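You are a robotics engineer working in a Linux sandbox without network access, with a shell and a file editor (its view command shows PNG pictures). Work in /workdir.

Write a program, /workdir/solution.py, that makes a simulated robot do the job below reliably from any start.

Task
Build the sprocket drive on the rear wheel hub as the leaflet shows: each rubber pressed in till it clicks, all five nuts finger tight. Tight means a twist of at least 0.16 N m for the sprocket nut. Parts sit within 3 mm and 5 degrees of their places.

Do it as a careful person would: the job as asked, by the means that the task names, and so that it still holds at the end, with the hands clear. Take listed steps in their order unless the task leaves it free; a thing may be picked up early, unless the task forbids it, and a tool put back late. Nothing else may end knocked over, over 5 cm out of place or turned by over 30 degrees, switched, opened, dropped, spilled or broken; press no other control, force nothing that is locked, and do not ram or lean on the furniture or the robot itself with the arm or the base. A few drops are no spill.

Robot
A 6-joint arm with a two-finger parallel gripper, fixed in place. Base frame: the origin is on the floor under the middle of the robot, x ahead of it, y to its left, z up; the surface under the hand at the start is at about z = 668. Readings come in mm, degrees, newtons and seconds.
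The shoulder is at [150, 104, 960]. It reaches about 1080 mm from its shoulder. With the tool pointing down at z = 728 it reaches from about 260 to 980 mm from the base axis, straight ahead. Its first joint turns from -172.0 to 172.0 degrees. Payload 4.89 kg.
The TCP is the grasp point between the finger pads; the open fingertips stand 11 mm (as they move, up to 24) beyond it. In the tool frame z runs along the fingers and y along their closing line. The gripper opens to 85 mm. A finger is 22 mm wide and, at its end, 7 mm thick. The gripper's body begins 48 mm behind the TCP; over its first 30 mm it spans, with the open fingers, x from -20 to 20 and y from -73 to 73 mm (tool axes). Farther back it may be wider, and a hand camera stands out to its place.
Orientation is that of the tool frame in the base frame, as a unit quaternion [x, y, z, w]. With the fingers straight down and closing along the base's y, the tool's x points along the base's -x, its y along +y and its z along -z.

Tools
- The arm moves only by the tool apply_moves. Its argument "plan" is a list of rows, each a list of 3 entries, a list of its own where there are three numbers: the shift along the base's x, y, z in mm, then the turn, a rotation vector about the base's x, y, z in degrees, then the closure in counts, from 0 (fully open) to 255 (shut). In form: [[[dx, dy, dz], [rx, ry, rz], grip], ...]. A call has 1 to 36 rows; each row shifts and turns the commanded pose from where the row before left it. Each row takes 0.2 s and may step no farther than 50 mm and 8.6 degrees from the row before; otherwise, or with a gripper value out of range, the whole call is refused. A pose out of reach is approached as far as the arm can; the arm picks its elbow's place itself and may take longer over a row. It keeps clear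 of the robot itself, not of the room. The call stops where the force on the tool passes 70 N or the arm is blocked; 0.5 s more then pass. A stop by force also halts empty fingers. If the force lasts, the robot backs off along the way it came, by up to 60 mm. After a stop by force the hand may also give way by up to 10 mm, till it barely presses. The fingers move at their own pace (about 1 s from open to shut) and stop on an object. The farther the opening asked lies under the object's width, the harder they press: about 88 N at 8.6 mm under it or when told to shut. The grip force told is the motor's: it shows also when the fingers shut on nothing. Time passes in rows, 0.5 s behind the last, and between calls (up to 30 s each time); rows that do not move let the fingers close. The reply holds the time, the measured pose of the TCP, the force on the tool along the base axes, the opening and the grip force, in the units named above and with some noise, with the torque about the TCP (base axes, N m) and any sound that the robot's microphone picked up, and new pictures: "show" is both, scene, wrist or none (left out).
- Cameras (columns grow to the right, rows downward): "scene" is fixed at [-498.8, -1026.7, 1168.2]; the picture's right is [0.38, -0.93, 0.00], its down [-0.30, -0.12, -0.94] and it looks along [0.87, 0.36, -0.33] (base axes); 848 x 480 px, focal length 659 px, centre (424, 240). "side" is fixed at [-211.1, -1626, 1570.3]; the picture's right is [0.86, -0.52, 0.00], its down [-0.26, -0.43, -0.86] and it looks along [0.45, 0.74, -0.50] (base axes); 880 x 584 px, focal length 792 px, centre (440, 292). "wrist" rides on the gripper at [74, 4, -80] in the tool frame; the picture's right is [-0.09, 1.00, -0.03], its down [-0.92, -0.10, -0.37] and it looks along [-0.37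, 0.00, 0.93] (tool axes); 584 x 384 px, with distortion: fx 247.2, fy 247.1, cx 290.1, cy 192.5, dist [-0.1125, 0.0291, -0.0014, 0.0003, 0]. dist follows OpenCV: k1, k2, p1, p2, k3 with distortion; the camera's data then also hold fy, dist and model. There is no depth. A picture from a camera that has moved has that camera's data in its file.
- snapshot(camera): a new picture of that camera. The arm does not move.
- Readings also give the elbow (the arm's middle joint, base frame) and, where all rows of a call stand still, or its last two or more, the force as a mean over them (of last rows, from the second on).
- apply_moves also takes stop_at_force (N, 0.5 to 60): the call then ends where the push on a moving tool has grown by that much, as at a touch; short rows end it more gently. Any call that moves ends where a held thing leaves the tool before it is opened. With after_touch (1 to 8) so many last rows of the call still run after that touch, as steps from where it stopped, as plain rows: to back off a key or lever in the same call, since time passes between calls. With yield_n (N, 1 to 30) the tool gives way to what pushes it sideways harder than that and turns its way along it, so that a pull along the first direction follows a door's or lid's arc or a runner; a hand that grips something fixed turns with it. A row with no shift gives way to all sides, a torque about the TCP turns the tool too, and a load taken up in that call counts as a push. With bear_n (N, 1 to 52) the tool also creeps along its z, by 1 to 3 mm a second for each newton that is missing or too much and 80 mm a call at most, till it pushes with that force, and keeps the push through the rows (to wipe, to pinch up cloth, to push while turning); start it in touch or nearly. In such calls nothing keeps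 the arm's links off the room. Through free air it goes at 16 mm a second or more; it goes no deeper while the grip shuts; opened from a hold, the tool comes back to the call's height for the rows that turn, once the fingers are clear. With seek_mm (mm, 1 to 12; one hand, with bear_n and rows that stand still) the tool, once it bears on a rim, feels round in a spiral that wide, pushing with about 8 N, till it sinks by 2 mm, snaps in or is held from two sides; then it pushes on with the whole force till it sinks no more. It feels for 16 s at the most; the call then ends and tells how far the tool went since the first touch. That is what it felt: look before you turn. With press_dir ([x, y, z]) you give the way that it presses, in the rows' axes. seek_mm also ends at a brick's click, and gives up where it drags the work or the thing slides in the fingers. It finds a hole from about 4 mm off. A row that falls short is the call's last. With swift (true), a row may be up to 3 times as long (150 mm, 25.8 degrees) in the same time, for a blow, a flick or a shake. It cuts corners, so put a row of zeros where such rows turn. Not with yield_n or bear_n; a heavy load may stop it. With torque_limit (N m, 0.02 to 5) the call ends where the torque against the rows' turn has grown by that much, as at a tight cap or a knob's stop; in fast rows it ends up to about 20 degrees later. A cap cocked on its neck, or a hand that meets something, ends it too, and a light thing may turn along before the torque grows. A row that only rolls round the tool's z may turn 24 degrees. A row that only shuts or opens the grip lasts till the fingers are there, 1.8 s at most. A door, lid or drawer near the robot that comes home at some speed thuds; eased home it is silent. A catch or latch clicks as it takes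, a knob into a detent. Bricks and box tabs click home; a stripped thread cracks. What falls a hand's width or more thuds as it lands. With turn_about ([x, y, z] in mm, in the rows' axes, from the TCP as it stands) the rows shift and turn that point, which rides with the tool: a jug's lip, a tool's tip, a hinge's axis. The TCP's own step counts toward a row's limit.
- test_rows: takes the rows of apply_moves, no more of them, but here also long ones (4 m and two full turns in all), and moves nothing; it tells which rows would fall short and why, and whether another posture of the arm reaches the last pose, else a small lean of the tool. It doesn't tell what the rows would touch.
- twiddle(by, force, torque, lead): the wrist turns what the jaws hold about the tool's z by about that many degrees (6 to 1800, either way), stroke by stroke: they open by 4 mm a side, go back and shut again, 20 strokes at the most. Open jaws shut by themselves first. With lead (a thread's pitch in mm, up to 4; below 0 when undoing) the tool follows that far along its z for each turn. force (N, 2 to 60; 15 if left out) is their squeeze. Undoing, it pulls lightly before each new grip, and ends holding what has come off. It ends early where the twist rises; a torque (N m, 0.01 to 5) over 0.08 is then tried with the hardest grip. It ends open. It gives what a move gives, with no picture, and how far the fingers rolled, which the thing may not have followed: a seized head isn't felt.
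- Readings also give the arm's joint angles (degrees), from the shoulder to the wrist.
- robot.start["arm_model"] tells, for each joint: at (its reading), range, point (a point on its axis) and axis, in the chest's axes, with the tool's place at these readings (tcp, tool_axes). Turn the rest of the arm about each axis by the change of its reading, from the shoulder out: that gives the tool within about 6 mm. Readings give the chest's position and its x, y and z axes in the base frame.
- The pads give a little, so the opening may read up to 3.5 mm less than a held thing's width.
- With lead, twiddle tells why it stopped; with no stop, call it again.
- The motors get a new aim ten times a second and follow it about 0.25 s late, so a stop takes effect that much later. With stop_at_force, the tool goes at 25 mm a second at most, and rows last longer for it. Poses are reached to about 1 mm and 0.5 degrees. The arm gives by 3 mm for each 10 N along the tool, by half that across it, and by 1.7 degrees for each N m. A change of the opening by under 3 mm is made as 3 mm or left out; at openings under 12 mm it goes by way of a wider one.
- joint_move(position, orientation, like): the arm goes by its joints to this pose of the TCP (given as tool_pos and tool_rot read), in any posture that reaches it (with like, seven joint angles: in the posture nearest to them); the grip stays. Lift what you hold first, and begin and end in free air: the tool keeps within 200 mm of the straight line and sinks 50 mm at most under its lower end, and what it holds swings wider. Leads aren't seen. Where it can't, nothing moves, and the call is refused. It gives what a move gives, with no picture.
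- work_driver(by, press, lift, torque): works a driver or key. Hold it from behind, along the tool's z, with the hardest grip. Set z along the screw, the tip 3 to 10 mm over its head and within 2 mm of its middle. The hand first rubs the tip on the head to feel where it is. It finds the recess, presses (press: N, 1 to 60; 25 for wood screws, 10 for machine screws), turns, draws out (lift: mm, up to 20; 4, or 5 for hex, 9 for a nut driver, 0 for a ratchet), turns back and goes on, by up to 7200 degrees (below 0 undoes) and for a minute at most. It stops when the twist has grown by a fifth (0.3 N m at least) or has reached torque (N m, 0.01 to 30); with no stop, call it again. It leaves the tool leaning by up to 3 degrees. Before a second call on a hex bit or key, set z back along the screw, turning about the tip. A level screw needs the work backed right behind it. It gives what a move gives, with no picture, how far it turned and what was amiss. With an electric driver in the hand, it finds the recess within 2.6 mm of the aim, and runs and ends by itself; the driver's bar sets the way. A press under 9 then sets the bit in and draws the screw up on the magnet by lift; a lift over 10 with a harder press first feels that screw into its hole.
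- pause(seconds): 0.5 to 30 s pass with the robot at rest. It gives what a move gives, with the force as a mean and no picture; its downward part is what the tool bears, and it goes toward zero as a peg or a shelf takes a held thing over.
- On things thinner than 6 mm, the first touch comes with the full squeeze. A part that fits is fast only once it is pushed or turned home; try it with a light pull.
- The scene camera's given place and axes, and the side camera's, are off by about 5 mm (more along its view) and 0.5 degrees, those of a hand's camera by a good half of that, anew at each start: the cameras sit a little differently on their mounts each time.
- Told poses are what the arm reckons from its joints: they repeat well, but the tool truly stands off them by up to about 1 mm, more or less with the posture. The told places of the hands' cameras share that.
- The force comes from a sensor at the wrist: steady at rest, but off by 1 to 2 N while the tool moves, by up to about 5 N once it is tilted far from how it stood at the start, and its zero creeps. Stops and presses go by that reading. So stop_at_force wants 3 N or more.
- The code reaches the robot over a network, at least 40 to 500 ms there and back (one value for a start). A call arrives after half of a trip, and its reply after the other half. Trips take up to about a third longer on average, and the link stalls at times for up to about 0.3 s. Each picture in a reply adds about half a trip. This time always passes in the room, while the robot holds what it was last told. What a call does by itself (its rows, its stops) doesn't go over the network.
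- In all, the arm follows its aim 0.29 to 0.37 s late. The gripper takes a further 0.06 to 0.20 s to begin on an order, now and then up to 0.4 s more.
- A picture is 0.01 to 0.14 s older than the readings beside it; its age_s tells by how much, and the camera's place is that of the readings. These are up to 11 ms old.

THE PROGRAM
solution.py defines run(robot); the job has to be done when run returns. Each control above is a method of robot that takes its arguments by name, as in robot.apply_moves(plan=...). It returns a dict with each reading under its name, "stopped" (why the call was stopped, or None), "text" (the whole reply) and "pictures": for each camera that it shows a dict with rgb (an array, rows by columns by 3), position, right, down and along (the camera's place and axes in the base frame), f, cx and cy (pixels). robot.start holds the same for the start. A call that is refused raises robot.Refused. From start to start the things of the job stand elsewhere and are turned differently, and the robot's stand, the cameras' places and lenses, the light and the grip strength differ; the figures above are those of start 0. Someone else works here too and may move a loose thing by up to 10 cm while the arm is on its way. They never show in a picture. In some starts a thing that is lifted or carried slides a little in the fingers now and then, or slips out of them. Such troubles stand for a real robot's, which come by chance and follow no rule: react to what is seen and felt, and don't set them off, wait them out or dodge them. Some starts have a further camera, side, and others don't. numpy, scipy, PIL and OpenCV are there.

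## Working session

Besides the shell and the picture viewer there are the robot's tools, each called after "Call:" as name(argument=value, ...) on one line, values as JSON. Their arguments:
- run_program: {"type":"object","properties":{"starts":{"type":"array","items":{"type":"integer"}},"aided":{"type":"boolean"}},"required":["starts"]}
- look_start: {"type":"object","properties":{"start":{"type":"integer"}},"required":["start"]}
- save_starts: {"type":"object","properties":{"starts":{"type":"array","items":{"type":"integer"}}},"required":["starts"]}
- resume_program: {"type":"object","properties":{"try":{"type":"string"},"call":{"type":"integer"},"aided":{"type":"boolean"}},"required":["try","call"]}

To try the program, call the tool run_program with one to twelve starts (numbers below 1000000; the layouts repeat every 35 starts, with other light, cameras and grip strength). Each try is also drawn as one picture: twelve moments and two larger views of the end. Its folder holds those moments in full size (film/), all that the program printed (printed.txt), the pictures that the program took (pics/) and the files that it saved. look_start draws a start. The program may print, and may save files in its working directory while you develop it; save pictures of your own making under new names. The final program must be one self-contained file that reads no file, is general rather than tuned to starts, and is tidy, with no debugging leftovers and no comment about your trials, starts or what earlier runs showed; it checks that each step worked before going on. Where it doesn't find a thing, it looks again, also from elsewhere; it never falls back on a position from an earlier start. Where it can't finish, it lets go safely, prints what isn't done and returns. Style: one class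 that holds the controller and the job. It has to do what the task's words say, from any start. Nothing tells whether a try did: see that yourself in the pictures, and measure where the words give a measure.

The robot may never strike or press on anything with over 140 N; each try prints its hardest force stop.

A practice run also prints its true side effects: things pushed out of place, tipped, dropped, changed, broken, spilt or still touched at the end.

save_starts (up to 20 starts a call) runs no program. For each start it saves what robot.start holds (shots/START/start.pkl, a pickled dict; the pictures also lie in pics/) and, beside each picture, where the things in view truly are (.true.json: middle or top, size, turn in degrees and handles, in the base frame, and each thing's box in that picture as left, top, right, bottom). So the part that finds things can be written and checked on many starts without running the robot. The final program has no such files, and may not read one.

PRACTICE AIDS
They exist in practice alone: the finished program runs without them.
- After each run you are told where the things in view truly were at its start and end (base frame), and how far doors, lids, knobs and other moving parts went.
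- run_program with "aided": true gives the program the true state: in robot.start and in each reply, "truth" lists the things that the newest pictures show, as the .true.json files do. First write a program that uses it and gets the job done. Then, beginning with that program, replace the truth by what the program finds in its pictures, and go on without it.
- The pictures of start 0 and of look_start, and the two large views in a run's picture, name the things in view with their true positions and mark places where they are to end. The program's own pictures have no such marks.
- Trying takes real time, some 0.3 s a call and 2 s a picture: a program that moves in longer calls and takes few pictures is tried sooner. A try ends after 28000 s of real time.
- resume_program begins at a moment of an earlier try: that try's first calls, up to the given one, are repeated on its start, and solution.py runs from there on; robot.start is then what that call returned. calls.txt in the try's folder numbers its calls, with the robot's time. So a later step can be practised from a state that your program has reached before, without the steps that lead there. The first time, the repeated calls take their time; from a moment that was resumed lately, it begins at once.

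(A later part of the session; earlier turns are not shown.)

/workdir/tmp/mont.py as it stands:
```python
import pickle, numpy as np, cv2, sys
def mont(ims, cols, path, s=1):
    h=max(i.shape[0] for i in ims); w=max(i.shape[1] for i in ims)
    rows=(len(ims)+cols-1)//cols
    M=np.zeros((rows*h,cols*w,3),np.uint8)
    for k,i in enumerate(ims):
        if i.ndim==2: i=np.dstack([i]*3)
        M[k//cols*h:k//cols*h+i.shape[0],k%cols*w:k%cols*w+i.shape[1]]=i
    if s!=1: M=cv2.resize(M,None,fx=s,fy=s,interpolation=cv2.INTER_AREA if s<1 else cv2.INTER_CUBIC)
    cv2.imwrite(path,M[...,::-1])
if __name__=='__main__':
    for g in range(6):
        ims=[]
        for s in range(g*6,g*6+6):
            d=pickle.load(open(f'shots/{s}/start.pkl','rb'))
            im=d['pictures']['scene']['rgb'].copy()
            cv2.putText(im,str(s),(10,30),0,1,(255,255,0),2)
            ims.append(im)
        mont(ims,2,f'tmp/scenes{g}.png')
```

View /workdir/tmp/scenes0.png

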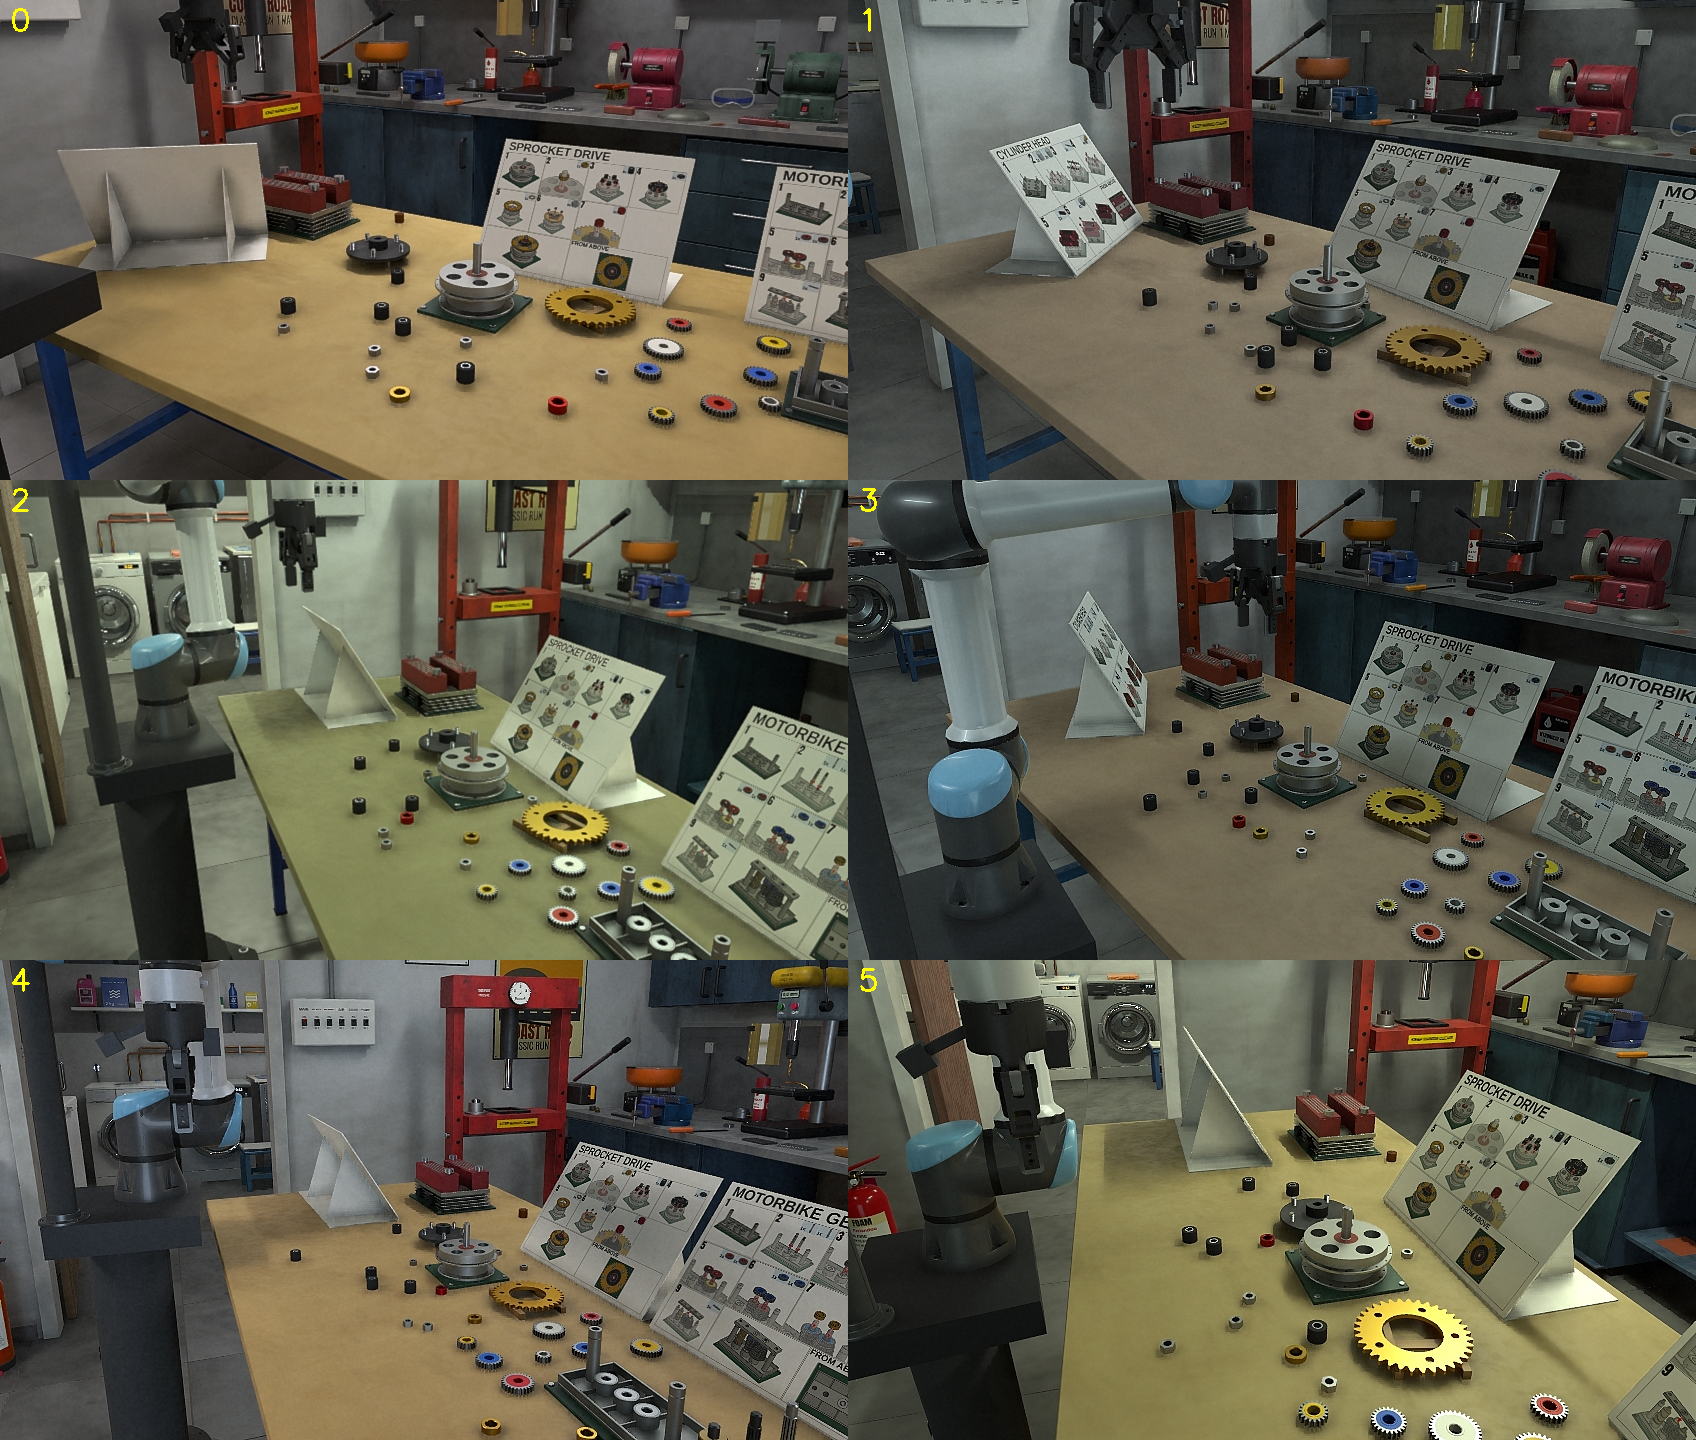

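```bash
cd /workdir; python3 - <<'E'
import pickle,json,glob,numpy as np
import collections
names=collections.Counter()
for s in list(range(38))+[70,71]:
    th={}
    for c in ['scene','side','wrist']:
        try: t=json.load(open(f'shots/{s}/pics/000_{c}.true.json'))
        except: continue
        for x in t['things']:
            th[(x['name'],tuple(x.get('centre',x.get('top'))))]=x
        ks=set(t.keys())
    L=list(th.values())
    for x in L: names[x['name']]+=1
    def g(n): return [x for x in L if x['name']==n]
    out=f'{s} '
    for n,a in [('distance sleeve','sl'),('wheel spacer','sp'),('cush rubber','ru'),('sprocket nut','nu'),('sprocket carrier','ca'),('rear sprocket','SP')]:
        q=g(n)
        if q: out+=f"{a}{len(q)}:{[int(v) for v in q[0]['size']]}"+(f"T{[x['tilt'] for x in q]}" if any(x['tilt'] for x in q) else '')+' '
    out+=f"ca{[int(v) for v in g('sprocket carrier')[0]['centre']]} SP{[int(v) for v in g('rear sprocket')[0]['centre']]} z{g('sprocket carrier')[0]['foot_top_z'][0]}"
    R=[np.hypot(x['centre'][0]-60,x['centre'][1]) for x in L if x['name'] in ('distance sleeve','wheel spacer','cush rubber','sprocket nut','sprocket carrier','rear sprocket')]
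    out+=f" R{min(R):.0f}-{max(R):.0f}"
    print(out.replace(', ',','))
print(names)
E
python3 -c "
import cv2
for g in range(1,6):
    im=cv2.imread(f'/workdir/tmp/scenes{g}.png'); cv2.imwrite(f'/workdir/tmp/scenes{g}s.png',cv2.resize(im,None,fx=0.75,fy=0.75,interpolation=cv2.INTER_AREA))
"
```

```text
0 sl1:[29,27,10] sp1:[26,24,13] ru5:[27,25,23] nu5:[17,20,11] ca1:[135,135,49] SP1:[146,146,7] ca[669,-439,693] SP[567,-895,686] z668.0 R508-1029
1 sl1:[26,25,10] sp1:[23,22,15] ru5:[24,23,25] nu5:[16,18,11] ca1:[123,123,53] SP1:[134,134,7] ca[269,774,764] SP[743,698,756] z737.0 R592-977
2 sl1:[29,27,10] sp1:[26,24,14] ru5:[27,25,24] nu5:[17,20,11] ca1:[136,136,52] SP1:[147,147,7] ca[614,-397,798] SP[603,-821,789] z772.0 R509-984
3 sl1:[29,27,11] sp1:[25,24,15] ru5:[26,25,26] nu5:[17,20,12] ca1:[134,134,56] SP1:[146,146,8] ca[756,283,836] SP[798,-201,827] z808.0 R344-771
4 sl1:[24,23,9] sp1:[21,20,12] ru5:[22,21,21] nu5:[15,17,9] ca1:[113,113,44] SP1:[123,123,6] ca[685,-194,703] SP[714,-563,695] z681.0 R354-863
5 sl1:[31,30,10] sp1:[28,27,14] ru5:[29,28,24] nu5:[19,22,11] ca1:[148,148,51] SP1:[161,161,7] ca[693,-134,805] SP[650,-516,798] z779.0 R392-792
6 sl1:[28,27,11] sp1:[25,24,15] ru5:[26,25,25] nu5:[17,20,12] ca1:[131,131,54] SP1:[142,142,7] ca[655,-174,743] SP[813,-549,734] z716.0 R518-932
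7 sl1:[30,28,11] sp1:[27,25,16] ru5:[28,26,27] nu5:[18,21,12] ca1:[141,141,57] SP1:[153,153,8] ca[700,-219,744] SP[866,-573,735] z716.0 R451-989
8 sl1:[29,27,11] sp1:[26,24,15] ru5:[27,25,26] nu5:[17,20,12] ca1:[135,135,55] SP1:[146,146,8] ca[886,359,808] SP[765,-68,798] z780.0 R489-901
9 sl1:[31,29,10] sp1:[27,26,14] ru5:[28,27,25] nu5:[19,21,11] ca1:[144,144,53] SP1:[156,156,7] ca[649,-123,735] SP[765,-500,727] z709.0 R369-864
10 sl1:[32,30,12] sp1:[28,27,17] ru5:[29,28,30] nu5:[19,22,14] ca1:[149,149,63] SP1:[161,162,9] ca[598,493,839] SP[951,196,829] z807.0 R515-912
11 sl1:[29,28,12] sp1:[26,25,16] ru5:[27,26,28] nu5:[18,20,13] ca1:[136,136,59] SP1:[148,148,8] ca[512,835,809] SP[714,457,798] z779.0 R546-949
12 sl1:[27,26,9] sp1:[24,23,13] ru5:[25,24,23] nu5:[17,19,10] ca1:[129,129,48] SP1:[140,140,7] ca[619,-368,793] SP[526,-783,785] z769.0 R414-911
13 sl1:[27,26,11] sp1:[24,23,16] ru5:[25,24,27] nu5:[17,19,12] ca1:[128,128,57] SP1:[139,139,8] ca[552,-792,801] SP[231,-740,791] z773.0 R542-932
14 sl1:[30,29,9] sp1:[27,26,13] ru5:[28,27,22] nu5:[18,21,10] ca1:[143,143,46] SP1:[155,155,6] ca[677,-22,777] SP[829,-450,770] z754.0 R463-891
15 sl1:[26,25,9] sp1:[24,22,13] ru5:[25,23,22] nu5:[16,19,10] ca1:[125,125,48] SP1:[135,135,7] ca[792,262,761] SP[754,-101,754] z737.0 R373-777
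16 sl1:[30,28,12] sp1:[26,25,16] ru5:[27,26,28] nu5:[18,21,13] ca1:[140,140,59] SP1:[151,151,8] ca[75,686,800] SP[563,754,789] z771.0 R492-906
17 sl1:[28,27,11] sp1:[25,24,15] ru5:[26,25,26] nu5:[17,20,12] ca1:[133,133,55] SP1:[145,145,8] ca[700,-331,741] SP[673,-757,733] z714.0 R485-974
18 sl1:[32,30,11] sp1:[28,27,16] ru5:[30,28,28] nu5:[19,22,13] ca1:[150,150,59] SP1:[162,162,8] ca[750,166,780] SP[784,-203,769] z751.0 R406-884
19 sl1:[32,30,11] sp1:[28,27,16] ru5:[29,28,27] nu5:[19,22,13] ca1:[149,149,58] SP1:[162,162,8] ca[834,32,869] SP[772,-412,859] z839.0 R525-853
20 sl1:[28,27,9] sp1:[25,24,13] ru5:[26,25,22] nu5:[17,20,10] ca1:[132,132,47] SP1:[143,143,6] ca[681,-225,744] SP[700,-653,737] z721.0 R517-1035
21 sl1:[28,27,10] sp1:[25,24,15] ru5:[26,25,25] nu5:[17,20,11] ca1:[133,133,53] SP1:[144,144,7] ca[282,652,798] SP[899,354,790] z771.0 R507-911
22 sl1:[29,27,10] sp1:[26,25,14] ru5:[27,26,24] nu5:[18,20,11] ca1:[136,136,50] SP1:[147,148,7] ca[399,705,821] SP[761,678,814] z796.0 R595-975
23 sl1:[26,24,9] sp1:[23,22,12] ru5:[24,23,21] nu5:[16,18,10] ca1:[121,121,45] SP1:[131,131,6] ca[623,-334,683] SP[573,-634,676] z661.0 R315-816
24 sl1:[26,25,10] sp1:[23,22,15] ru5:[24,23,25] nu5:[16,18,11] ca1:[123,123,53] SP1:[134,134,7] ca[751,-220,758] SP[864,-627,751] z732.0 R491-1020
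25 sl1:[30,29,10] sp1:[27,26,14] ru5:[28,27,25] nu5:[18,21,11] ca1:[143,143,52] SP1:[155,155,7] ca[524,69,743] SP[840,-506,734] z716.0 R469-930
26 sl1:[26,24,11] sp1:[23,22,15] ru5:[24,23,26] nu5:[16,18,12] ca1:[121,121,54] SP1:[131,131,7] ca[686,173,784] SP[938,-193,774] z757.0 R493-899
27 sl1:[27,26,10] sp1:[24,23,15] ru5:[25,24,25] nu5:[16,19,11] ca1:[128,128,53] SP1:[138,138,7] ca[634,-83,791] SP[689,-525,782] z765.0 R363-819
28 sl1:[28,27,11] sp1:[25,24,16] ru5:[26,25,27] nu5:[17,20,12] ca1:[133,133,58] SP1:[144,144,8] ca[745,-82,874] SP[861,-614,864] z845.0 R395-1009
29 sl1:[28,27,11] sp1:[25,24,15] ru5:[26,25,26] nu5:[17,20,12] ca1:[132,132,55] SP1:[143,143,8] ca[866,25,815] SP[887,-426,806] z788.0 R546-930
30 sl1:[28,26,11] sp1:[25,24,15] ru5:[26,25,26] nu5:[17,19,12] ca1:[131,131,56] SP1:[142,142,8] ca[605,437,793] SP[841,205,783] z765.0 R457-873
31 sl1:[30,28,11] sp1:[27,25,16] ru5:[28,26,27] nu5:[18,21,13] ca1:[141,141,58] SP1:[153,153,8] ca[438,660,829] SP[824,496,820] z800.0 R565-968
32 sl1:[31,29,11] sp1:[27,26,15] ru5:[28,27,25] nu5:[19,21,12] ca1:[144,144,54] SP1:[156,156,7] ca[825,267,832] SP[996,-180,824] z805.0 R537-957
33 sl1:[30,28,12] sp1:[27,25,16] ru5:[28,26,28] nu5:[18,21,13] ca1:[141,141,59] SP1:[152,152,8] ca[669,447,915] SP[934,114,907] z886.0 R426-881
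34 sl1:[31,30,10] sp1:[28,27,14] ru5:[29,28,25] nu5:[19,22,11] ca1:[147,147,52] SP1:[160,160,7] ca[433,732,842] SP[854,678,832] z815.0 R462-1044
35 sl1:[29,27,10] sp1:[26,24,13] ru5:[27,25,23] nu5:[17,20,11] ca1:[135,135,49] SP1:[146,146,7] ca[669,-439,693] SP[567,-895,686] z668.0 R508-1029
36 sl1:[26,25,10] sp1:[23,22,15] ru5:[24,23,25] nu5:[16,18,11] ca1:[123,123,53] SP1:[134,134,7] ca[269,774,764] SP[744,698,756] z737.0 R592-977
37 sl1:[29,27,10] sp1:[26,24,14] ru5:[27,25,24] nu5:[17,20,11] ca1:[136,136,52] SP1:[147,147,7] ca[614,-397,798] SP[603,-821,789] z772.0 R509-984
70 sl1:[29,27,10] sp1:[26,24,13] ru5:[27,25,23] nu5:[17,20,11] ca1:[135,135,49] SP1:[146,146,7] ca[669,-439,693] SP[567,-895,686] z668.0 R508-1029
71 sl1:[26,25,10] sp1:[23,22,15] ru5:[24,23,25] nu5:[16,18,11] ca1:[123,123,53] SP1:[134,134,7] ca[269,774,764] SP[744,698,756] z737.0 R592-977
Counter({'cush rubber': 200, 'sprocket nut': 200, 'distance sleeve': 40, 'sprocket carrier': 40, 'rear sprocket': 40, 'wheel spacer': 40, 'knurled cover nut': 4, 'cylinder head leaflet': 3})
```

View /workdir/tmp/scenes2s.png

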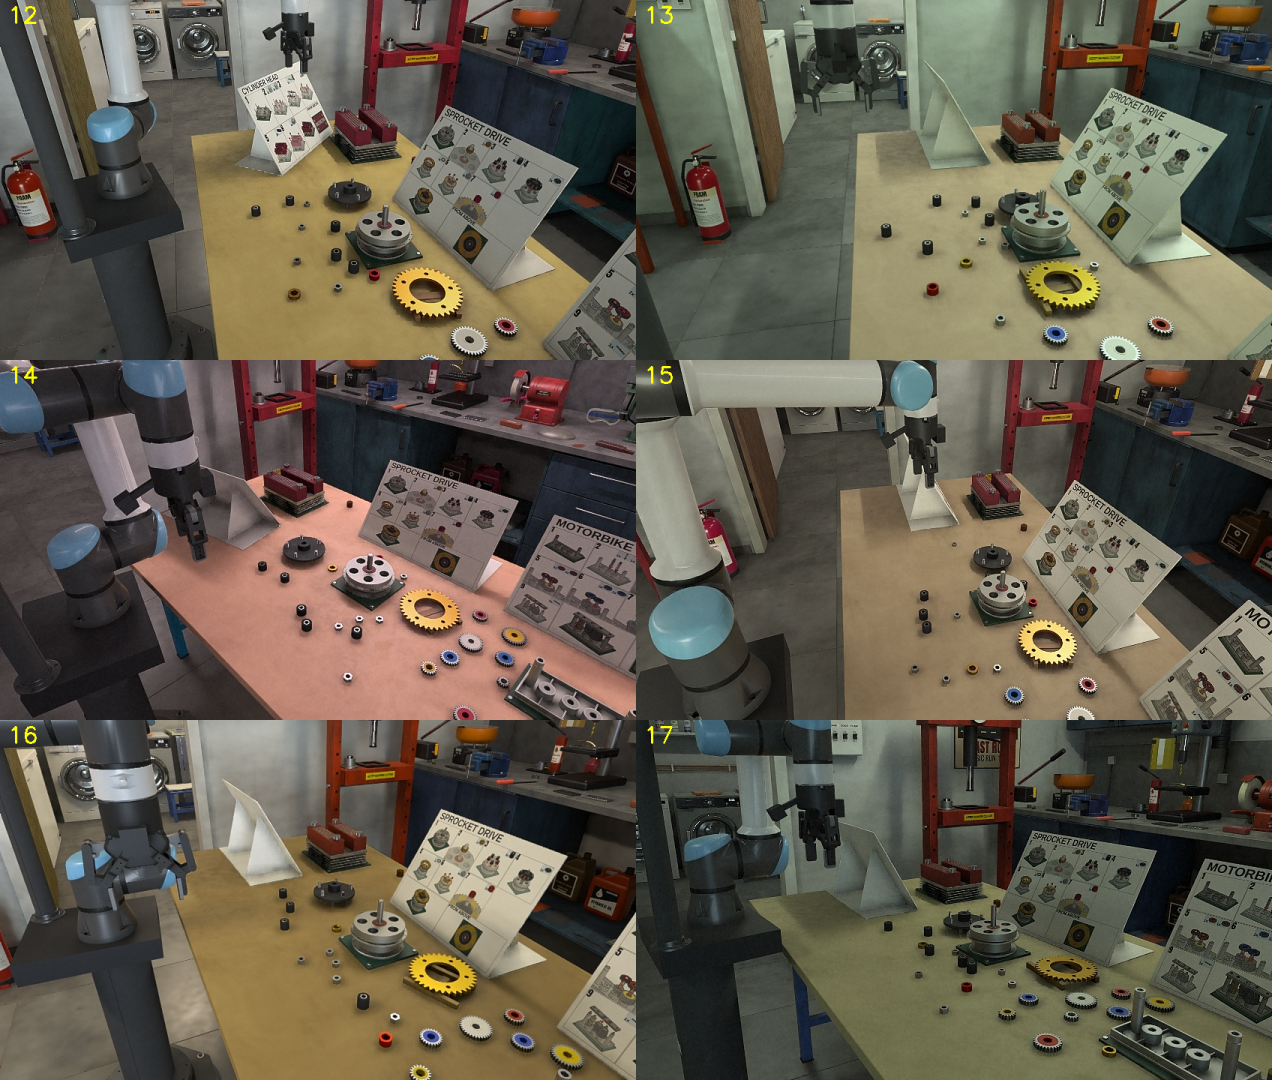

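```bash
cd /workdir; cat > tmp/base.py <<'E'
import numpy as np, cv2, pickle
from scipy.spatial.transform import Rotation as Rot
DOWN = Rot.from_quat([0,1,0,0])
def down(yaw): return Rot.from_euler('z',yaw,degrees=True)*DOWN
class B:
    def __init__(s, robot):
        s.r=robot; s.last=robot.start; s.p=np.array(s.last['tool_pos'],float); s.R=Rot.from_quat(s.last['tool_rot']); s.g=0; s.n=0
    def go(s,p=None,R=None,g=None,step=45,rstep=8,hold=0,verbose=False,**kw):
        p=s.p if p is None else np.array(p,float); R=s.R if R is None else R
        if g is not None: s.g=g
        d=p-s.p; rv=(R*s.R.inv()).as_rotvec(degrees=True)
        n=int(max(1,np.ceil(np.linalg.norm(d)/step),np.ceil(np.linalg.norm(rv)/rstep)))
        rows=[[(d/n).tolist(),(rv/n).tolist(),s.g]]*n+[[[0,0,0],[0,0,0],s.g]]*hold
        while rows:
            s.last=s.r.apply_moves(plan=rows[:36],**kw); rows=rows[36:]
        s.p=p; s.R=R
        if s.last['stopped'] or verbose: print('>>',np.round(p,1),kw,'\n',s.last['text'])
        return s.last
    def snap(s,name,cam='wrist'):
        r=s.r.snapshot(camera=cam)
        pickle.dump({k:v for k,v in r.items()},open(f'{name}.pkl','wb'))
        return r
E
cat tmp/base.py > solution.py; cat >> solution.py <<'E'
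def run(robot):
    b=B(robot)
    T=robot.start['truth']
    for t in T: print(t)
    print([k for k in robot.start])
    g=lambda n:[np.array(t['centre']) for t in T if t['name']==n]
    ca=g('sprocket carrier')[0]; sp=g('rear sprocket')[0]
    z=808
    hub=(ca+sp)/2; hub[0]-=60
    b.go([hub[0]-50,hub[1],z+300],down(0),verbose=True); r=b.snap('a0'); print(r['text'], list(r))
    b.go([hub[0]-20,hub[1],z+200],down(0)); b.snap('a1')
    b.go([hub[0]+20,hub[1],z+160],down(0)); b.snap('a2')
    Rt=Rot.from_euler('y',-35,degrees=True)*down(0)
    b.go([hub[0]+60,hub[1],z+250],Rt); b.snap('a3')
    b.go([hub[0]+140,hub[1]+70,z+250],Rt); b.snap('a4')
    b.go([hub[0]+140,hub[1]-70,z+250],Rt); b.snap('a5')
    b.go([hub[0]+100,hub[1]-70,z+190],Rt); b.snap('a6')
    b.go([hub[0]+100,hub[1]+70,z+190],Rt); b.snap('a7')
    b.go([ca[0]-20,ca[1],z+200],down(0))
    b.go([ca[0]-20,ca[1],z+100],down(0)); b.snap('a8')
    b.go([ca[0]-20,ca[1],z+200],down(0))
    b.go([sp[0]-20,sp[1],z+200],down(0))
    b.go([sp[0]-20,sp[1],z+100],down(0)); b.snap('a9')
    b.go([sp[0]-20,sp[1],z+200],down(0))
    for i,n in enumerate(['cush rubber','sprocket nut','distance sleeve','wheel spacer']):
        q=g(n)[0]
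        b.go([q[0],q[1],z+200]); b.go([q[0],q[1],z+45]); b.snap(f'b{i}'); b.go([q[0],q[1],z+200])
    for gr in [50,100,150,200,230,255,0]:
        r=b.go(g=gr); print(gr,r['grip_width'],r['finger_force'],r['clock']); b.snap(f'g{gr}')
E
```

```text
(no output)
```

Call:
run_program(starts=[3], aided=true)

```text
start 3: the program ran to its end; ended at 60 s after 54 calls; force stops 0; side effects: none; picture: runs/003_start3/film.png
truly, at the start (base frame, mm): distance sleeve middle [518.0, -111.0, 813.0], turned 57.0 degrees; sprocket carrier middle [756.0, 283.0, 836.0], turned 144.0 degrees; rear sprocket middle [798.0, -201.0, 827.0], turned -116.0 degrees; wheel spacer middle [504.0, -55.0, 815.0], turned 177.0 degrees; cush rubber middle [575.0, 15.0, 821.0], turned 56.0 degrees; cush rubber middle [515.0, 158.0, 821.0], turned 171.0 degrees; cush rubber middle [616.0, 452.0, 821.0], turned 16.0 degrees; cush rubber middle [615.0, 275.0, 821.0], turned 93.0 degrees; cush rubber middle [389.0, 102.0, 821.0], turned -6.0 degrees; sprocket nut middle [501.0, 88.0, 814.0], turned -44.0 degrees; sprocket nut middle [591.0, -168.0, 814.0], turned -137.0 degrees; sprocket nut middle [542.0, -210.0, 814.0], turned -171.0 degrees; sprocket nut middle [830.0, -36.0, 814.0], turned -56.0 degrees; sprocket nut middle [580.0, 131.0, 814.0], turned 43.0 degrees
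truly, at the end (base frame, mm): distance sleeve middle [518.0, -111.0, 813.0], turned 57.0 degrees; sprocket carrier middle [756.0, 283.0, 836.0], turned 144.0 degrees; rear sprocket middle [798.0, -201.0, 827.0], turned -116.0 degrees; wheel spacer middle [504.0, -55.0, 815.0], turned 177.0 degrees; cush rubber middle [575.0, 15.0, 821.0], turned 56.0 degrees; cush rubber middle [515.0, 158.0, 821.0], turned 171.0 degrees; cush rubber middle [616.0, 452.0, 821.0], turned 16.0 degrees; cush rubber middle [615.0, 275.0, 821.0], turned 93.0 degrees; cush rubber middle [389.0, 102.0, 821.0], turned -6.0 degrees; sprocket nut middle [501.0, 88.0, 814.0], turned -44.0 degrees; sprocket nut middle [591.0, -168.0, 814.0], turned -137.0 degrees; sprocket nut middle [542.0, -210.0, 814.0], turned -171.0 degrees; sprocket nut middle [830.0, -36.0, 814.0], turned -56.0 degrees; sprocket nut middle [580.0, 131.0, 814.0], turned 43.0 degrees; sprocket rest middle [793.0, -222.0, 815.0], turned -79.0 degrees; second input gear middle [562.0, -408.0, 814.0], turned -72.0 degrees
 'centre': [798.0, -201.0, 827.0], 'size': [146.0, 146.0, 8.0], 'yaw': -116.0, 'tilt': 0, 'foot_top_z': [823.0, 831.0]}
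{'name': 'wheel spacer', 'centre': [504.0, -55.0, 815.0], 'size': [25.0, 24.0, 15.0], 'yaw': 177.0, 'tilt': 0, 'foot_top_z': [808.0, 823.0]}
{'name': 'cush rubber', 'centre': [575.0, 15.0, 821.0], 'size': [26.0, 25.0, 26.0], 'yaw': 56.0, 'tilt': 0, 'foot_top_z': [808.0, 834.0]}
{'name': 'cush rubber', 'centre': [515.0, 158.0, 821.0], 'size': [26.0, 25.0, 26.0], 'yaw': 171.0, 'tilt': 0, 'foot_top_z': [808.0, 834.0]}
{'name': 'cush rubber', 'centre': [616.0, 452.0, 821.0], 'size': [26.0, 25.0, 26.0], 'yaw': 16.0, 'tilt': 0, 'foot_top_z': [808.0, 834.0]}
{'name': 'cush rubber', 'centre': [615.0, 275.0, 821.0], 'size': [26.0, 25.0, 26.0], 'yaw': 93.0, 'tilt': 0, 'foot_top_z': [808.0, 834.0]}
{'name': 'cush rubber', 'centre': [389.0, 102.0, 821.0], 'size': [26.0, 25.0, 26.0], 'yaw': -6.0, 'tilt': 0, 'foot_top_z': [808.0, 834.0]}
{'name': 'sprocket nut', 'centre': [501.0, 88.0, 814.0], 'size': [17.0, 20.0, 12.0], 'yaw': -44.0, 'tilt': 0, 'foot_top_z': [808.0, 820.0]}
{'name': 'sprocket nut', 'centre': [591.0, -168.0, 814.0], 'size': [17.0, 20.0, 12.0], 'yaw': -137.0, 'tilt': 0, 'foot_top_z': [808.0, 820.0]}
{'name': 'sprocket nut', 'centre': [542.0, -210.0, 814.0], 'size': [17.0, 20.0, 12.0], 'yaw': -171.0, 'tilt': 0, 'foot_top_z': [808.0, 820.0]}
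{'name': 'sprocket nut', 'centre': [830.0, -36.0, 814.0], 'size': [17.0, 20.0, 12.0], 'yaw': -56.0, 'tilt': 0, 'foot_top_z': [808.0, 820.0]}
{'name': 'sprocket nut', 'centre': [580.0, 131.0, 814.0], 'size': [17.0, 20.0, 12.0], 'yaw': 43.0, 'tilt': 0, 'foot_top_z': [808.0, 820.0]}
['stopped', 'text', 'clock', 'tool_pos', 'tool_rot', 'wrist_force', 'ft_torque', 'grip_width', 'finger_force', 'joint angles', 'elbow', 'chest position', 'chest axes', 'truth', 'pictures', 'arm_model']
>> [ 667.   41. 1108.] {} 
 clock: 1.6
tool_pos: [667.2, 41.7, 1107.3]
tool_rot: [0.0, 1.0, -0.002, -0.003]
wrist_force: [-0.6, 0.3, -0.4]
ft_torque: [-0.04, -0.11, 0.01]
grip_width: 85.1
finger_force: 0.1
joint angles: [-8.7, 14.1, 0.0, 79.2, 93.0, 90.2, -8.7]
elbow: [163.0, -8.9, 1371.9]
joints allow a turn about the tool's z of: [180.0, -160.0]
chest position: [-0.0, -0.1, 959.9]
chest axes: [[1.0, 0.0001, 0.0], [-0.0001, 1.0, 0.0], [0.0, 0.0, 1.0]]
taken ['stopped', 'text', 'taken', 'truth', 'pictures']
50 68.5 0.1 49.3
100 52.5 0.1 51.0
150 35.2 0.3 52.7
200 18.4 0.2 54.4
230 8.8 0.1 55.9
255 0.0 47.1 57.4
0 85.1 0.1 59.8
```

```bash
cd /workdir; ls runs/003_start3 runs/003_start3/*/ | head -80; cat > tmp/show.py <<'E'
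import sys,pickle,cv2
sys.path.insert(0,'/workdir/tmp')
from mont import mont
run=sys.argv[1]; cols=int(sys.argv[2]); s=float(sys.argv[3])
ims=[]
for n in sys.argv[4:]:
    d=pickle.load(open(f'{run}/{n}.pkl','rb'))
    p=list(d['pictures'].values())[0]
    im=p['rgb'].copy(); cv2.putText(im,n,(5,15),0,0.5,(255,255,0),1); ims.append(im)
mont(ims,cols,'/workdir/tmp/m.png',s)
E
python3 tmp/show.py runs/003_start3 2 1.5 a4 a5 a7 a6
```

```text
runs/003_start3:
a0.pkl
a1.pkl
a2.pkl
a3.pkl
a4.pkl
a5.pkl
a6.pkl
a7.pkl
a8.pkl
a9.pkl
b0.pkl
b1.pkl
b2.pkl
b3.pkl
calls.txt
film
film.png
g0.pkl
g100.pkl
g150.pkl
g200.pkl
g230.pkl
g255.pkl
g50.pkl
pics
printed.txt
solution.py

runs/003_start3/film/:
00_0s.png
01_7s.png
02_12s.png
03_19s.png
04_25s.png
05_31s.png
06_36s.png
07_41s.png
08_48s.png
09_54s.png
10_60s.png
11_60s.png

runs/003_start3/pics/:
000_scene.json
000_scene.png
000_side.json
000_side.png
000_wrist.json
000_wrist.png
002_wrist.json
002_wrist.png
004_wrist.json
004_wrist.png
006_wrist.json
006_wrist.png
009_wrist.json
009_wrist.png
011_wrist.json
011_wrist.png
013_wrist.json
013_wrist.png
016_wrist.json
016_wrist.png
018_wrist.json
018_wrist.png
022_wrist.json
022_wrist.png
027_wrist.json
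027_wrist.png
032_wrist.json
032_wrist.png
036_wrist.json
036_wrist.png
042_wrist.json
042_wrist.png
046_wrist.json
046_wrist.png
050_wrist.json
050_wrist.png
```

View /workdir/tmp/m.png

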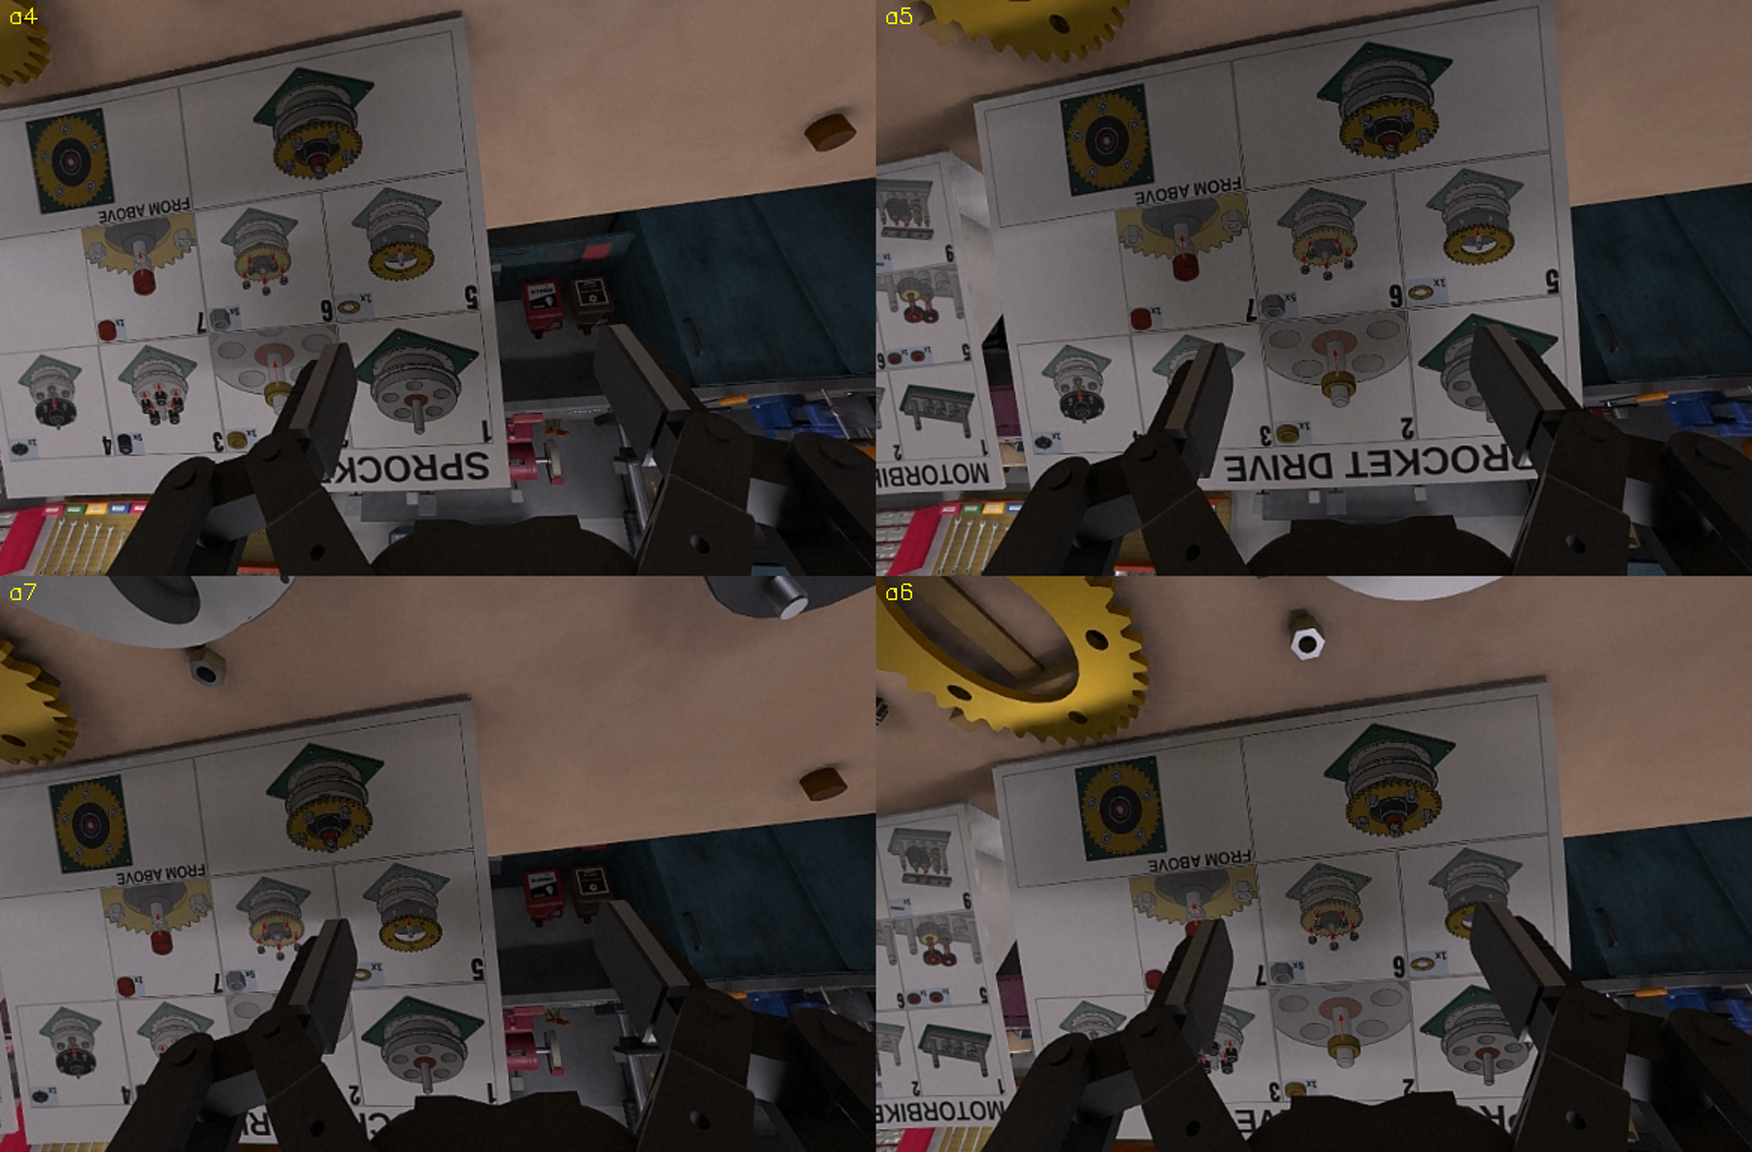

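```bash
cd /workdir; python3 tmp/show.py runs/003_start3 3 1 a0 a1 a2 a8 a9 b0 b1 b2 b3 g150 g200 g255
```

```text
(no output)
```

View /workdir/tmp/m.png

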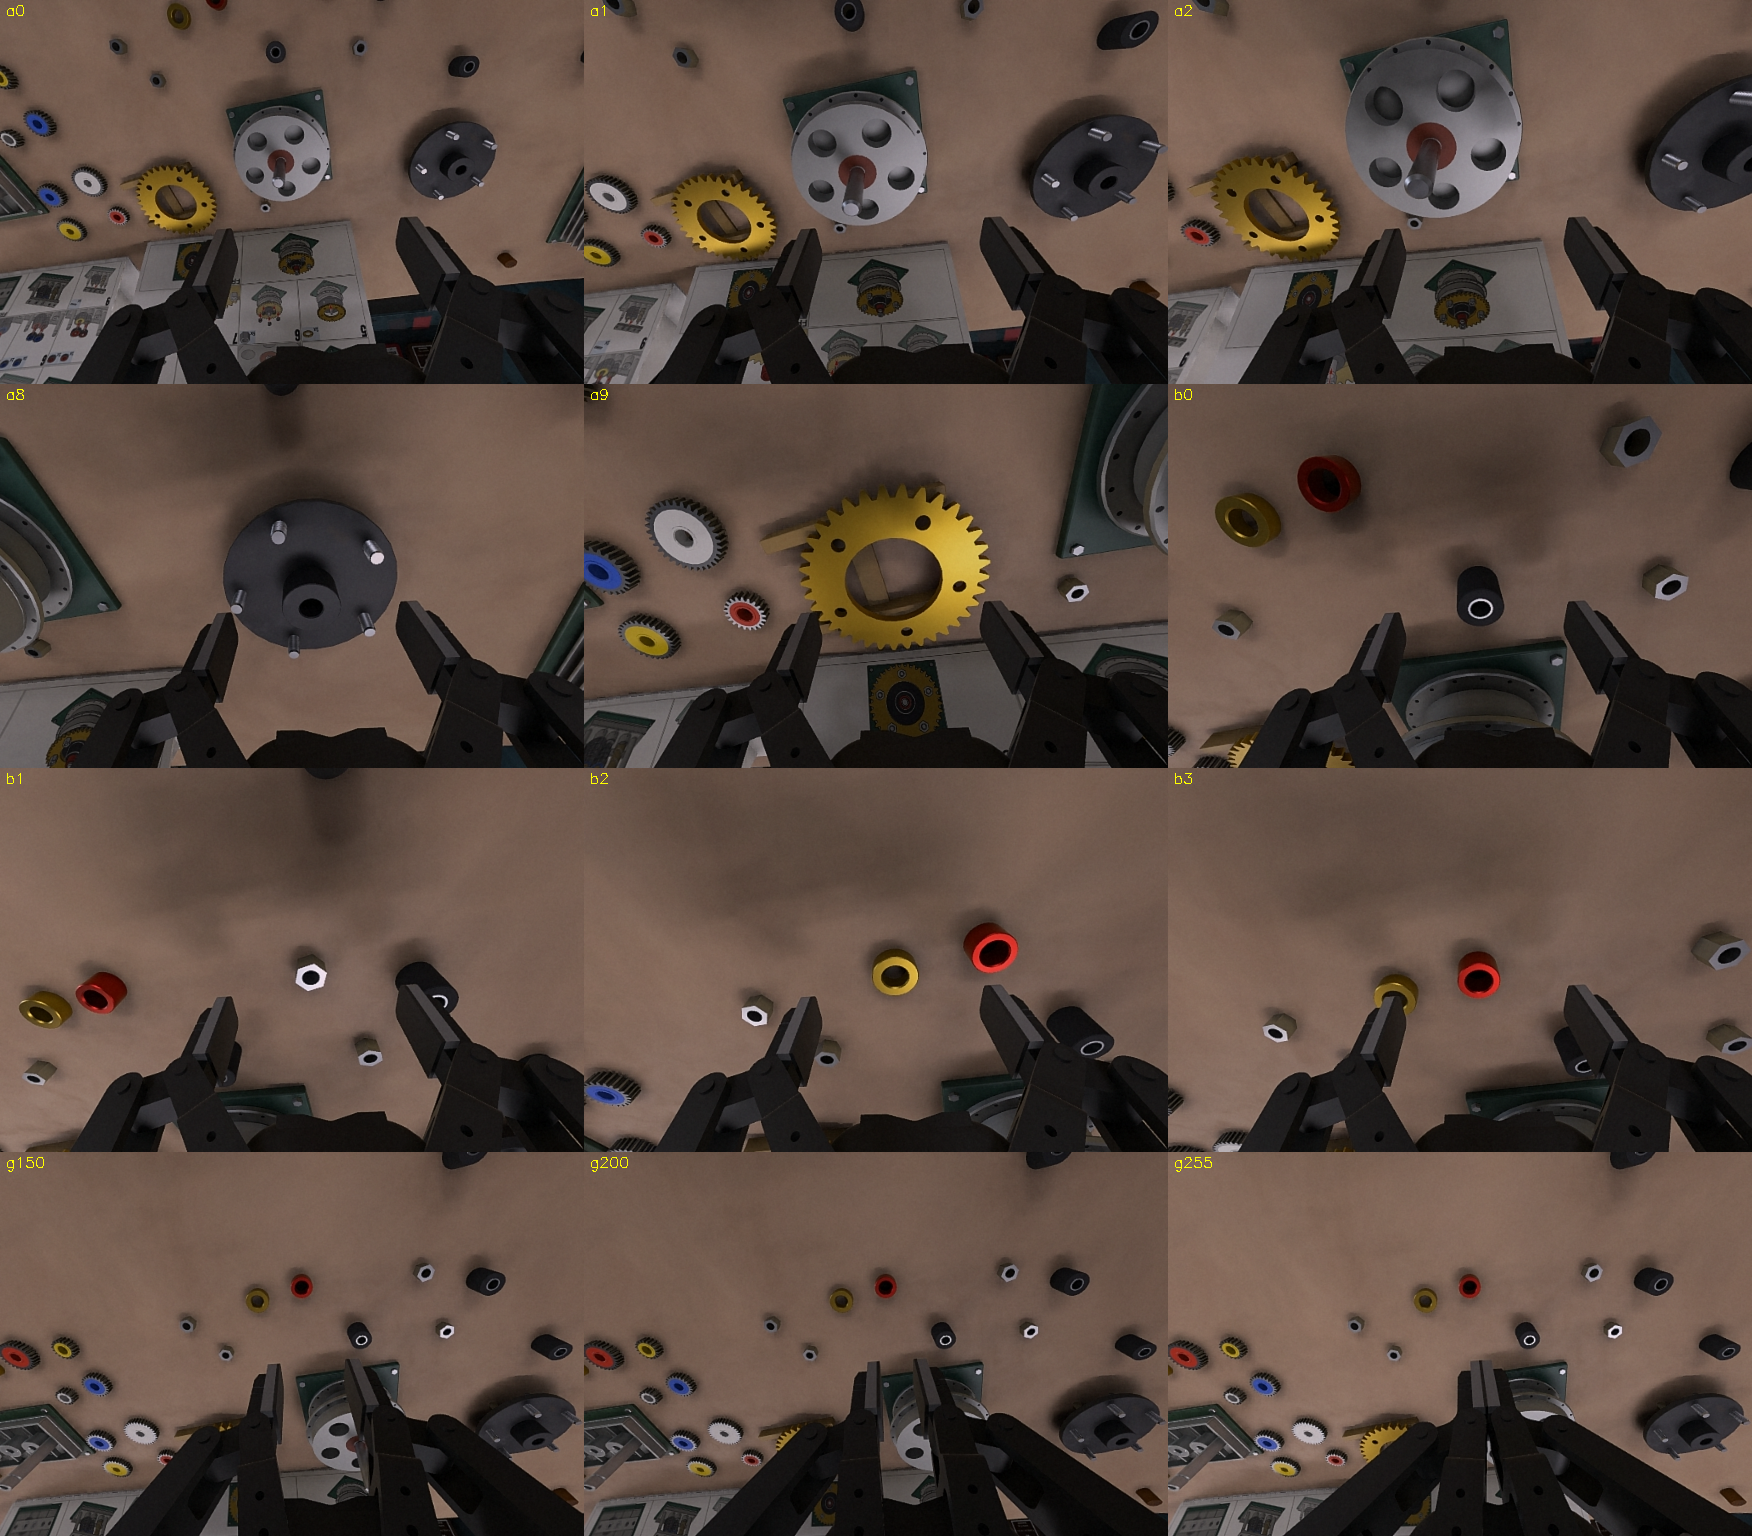

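```bash
cd /workdir; cat > tmp/cam.py <<'E'
import numpy as np, cv2, pickle
class Cam:
    def __init__(s,p):
        s.rgb=p['rgb']; s.pos=np.array(p['position'],float)
        A=np.array([p['right'],p['down'],p['along']],float); u,_,vt=np.linalg.svd(A); s.A=u@vt
        s.fx=p['f']; s.fy=p.get('fy',p['f']); s.cx=p['cx']; s.cy=p['cy']; s.d=np.array(p.get('dist',np.zeros(5)),float)
    def proj(s,P):
        q=(np.asarray(P,float)-s.pos)@s.A.T
        x=q[...,0]/q[...,2]; y=q[...,1]/q[...,2]; r=x*x+y*y; k1,k2,p1,p2,k3=s.d
        g=1+r*(k1+r*(k2+r*k3))
        return np.stack([s.fx*(x*g+2*p1*x*y+p2*(r+2*x*x))+s.cx, s.fy*(y*g+p1*(r+2*y*y)+2*p2*x*y)+s.cy],-1)
    def ray(s,uv):
        K=np.array([[s.fx,0,s.cx],[0,s.fy,s.cy],[0,0,1]])
        n=cv2.undistortPointsIter(np.array(uv,float).reshape(-1,1,2),K,s.d,None,None,(3,50,1e-9)).reshape(-1,2)
        r=np.c_[n,np.ones(len(n))]@s.A
        return (r/np.linalg.norm(r,axis=1)[:,None]).squeeze()
    def at(s,uv,z):
        r=s.ray(uv); return s.pos+r*((z-s.pos[2])/r[...,2])[...,None]
def load(path):
    d=pickle.load(open(path,'rb')); return Cam(list(d['pictures'].values())[0])
def tri(obs):
    A=np.zeros((3,3)); b=np.zeros(3)
    for c,uv in obs:
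        r=c.ray(uv); M=np.eye(3)-np.outer(r,r); A+=M; b+=M@c.pos
    return np.linalg.solve(A,b)
E
cd tmp; python3 - <<'E'
from cam import *
a0,a1,a2=[load(f'../runs/003_start3/a{i}.pkl') for i in range(3)]
print(tri([(a0,(281,162)),(a1,(857-584,173)),(a2,(1431-1168,146))]))
print(tri([(a0,(278,182)),(a1,(851-584,209)),(a2,(1419-1168,186))]))
print(tri([(a0,(293,135)),(a1,(877-584,131)),(a2,(1456-1168,89))]))
E
```

```text
[709.74153836   9.62769751 891.24970348]
[712.65514343   8.6627042  945.79261986]
[674.01529249  30.3629318  886.52891259]
```

```bash
cd /workdir; cat tmp/base.py > solution.py; cat >> solution.py <<'E'
def run(robot):
    b=B(robot)
    T=robot.start['truth']
    g=lambda n:[np.array(t['centre']) for t in T if t['name']==n]
    ca=g('sprocket carrier')[0]; sp=g('rear sprocket')[0]
    z=808
    hub=np.array([711,9,889.])
    print([a for a in dir(robot) if not a.startswith('_')])
    for i,yaw in enumerate([0,-70,-140,70,140]):
        b.go([hub[0],hub[1],z+175],down(yaw),hold=2); r=b.snap(f'h{i}'); print(b.last['tool_pos'],b.last['tool_rot'],b.last['joint angles'],b.last['wrist_force'])
    b.go(R=down(0))
    b.go([hub[0]-100,hub[1],z+175]); b.snap('h5')
    Rt=Rot.from_euler('y',-50,degrees=True)*down(0)
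    b.go([hub[0]-120,hub[1],z+170],Rt); b.snap('h6')
    b.go([hub[0]-120,hub[1],z+120],Rt); b.snap('h7')
    b.go([ca[0]-110,ca[1],z+120],Rt); b.snap('c0')
    b.go([ca[0]-60,ca[1]+50,z+85],Rt); b.snap('c1')
    b.go([ca[0]-200,ca[1]+50,z+75],Rt); b.snap('c2')
    b.go([ca[0]-100,ca[1],z+150],Rt)
    for i,yaw in enumerate([0,-70,70]):
        b.go([ca[0],ca[1],z+110],down(yaw),hold=2); r=b.snap(f'c{i+3}')
    b.go([ca[0]-100,ca[1],z+200],down(0))
    b.go([sp[0]-110,sp[1],z+200],Rt)
    b.go([sp[0]-80,sp[1],z+90],Rt); b.snap('s0')
    for i,yaw in enumerate([0,-70,70]):
        b.go([sp[0],sp[1],z+110],down(yaw),hold=2); r=b.snap(f's{i+1}')
    b.go([sp[0],sp[1],z+200],down(0))
    r=robot.test_rows(plan=[[[100,0,0],[0,0,0],0],[[100,0,0],[0,0,0],0],[[100,0,0],[0,0,0],0]]); print(r)
    b.go([480,-300,z+200],down(0))
    for gr in [0,100,150,180,200,255]:
        b.go([480,-300,z+35],g=gr,hold=6)
        r=robot.apply_moves(plan=[[[0,0,-1],[0,0,0],gr]]*30,stop_at_force=5)
        if gr==0: print(r['text'], list(r))
        r2=robot.pause(seconds=0.5)
        print(gr,r['tool_pos'],r['wrist_force'],r['stopped'],r2['tool_pos'],r2['wrist_force'],r2['grip_width'])
        r=robot.apply_moves(plan=[[[0,0,10],[0,0,0],gr]]+[[[0,0,0],[0,0,0],gr]]*2)
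        print('   ',r['tool_pos'],r['wrist_force'])
        b.p=np.array(r['tool_pos'])
    print(r2['text'])
E
```

```text
(no output)
```

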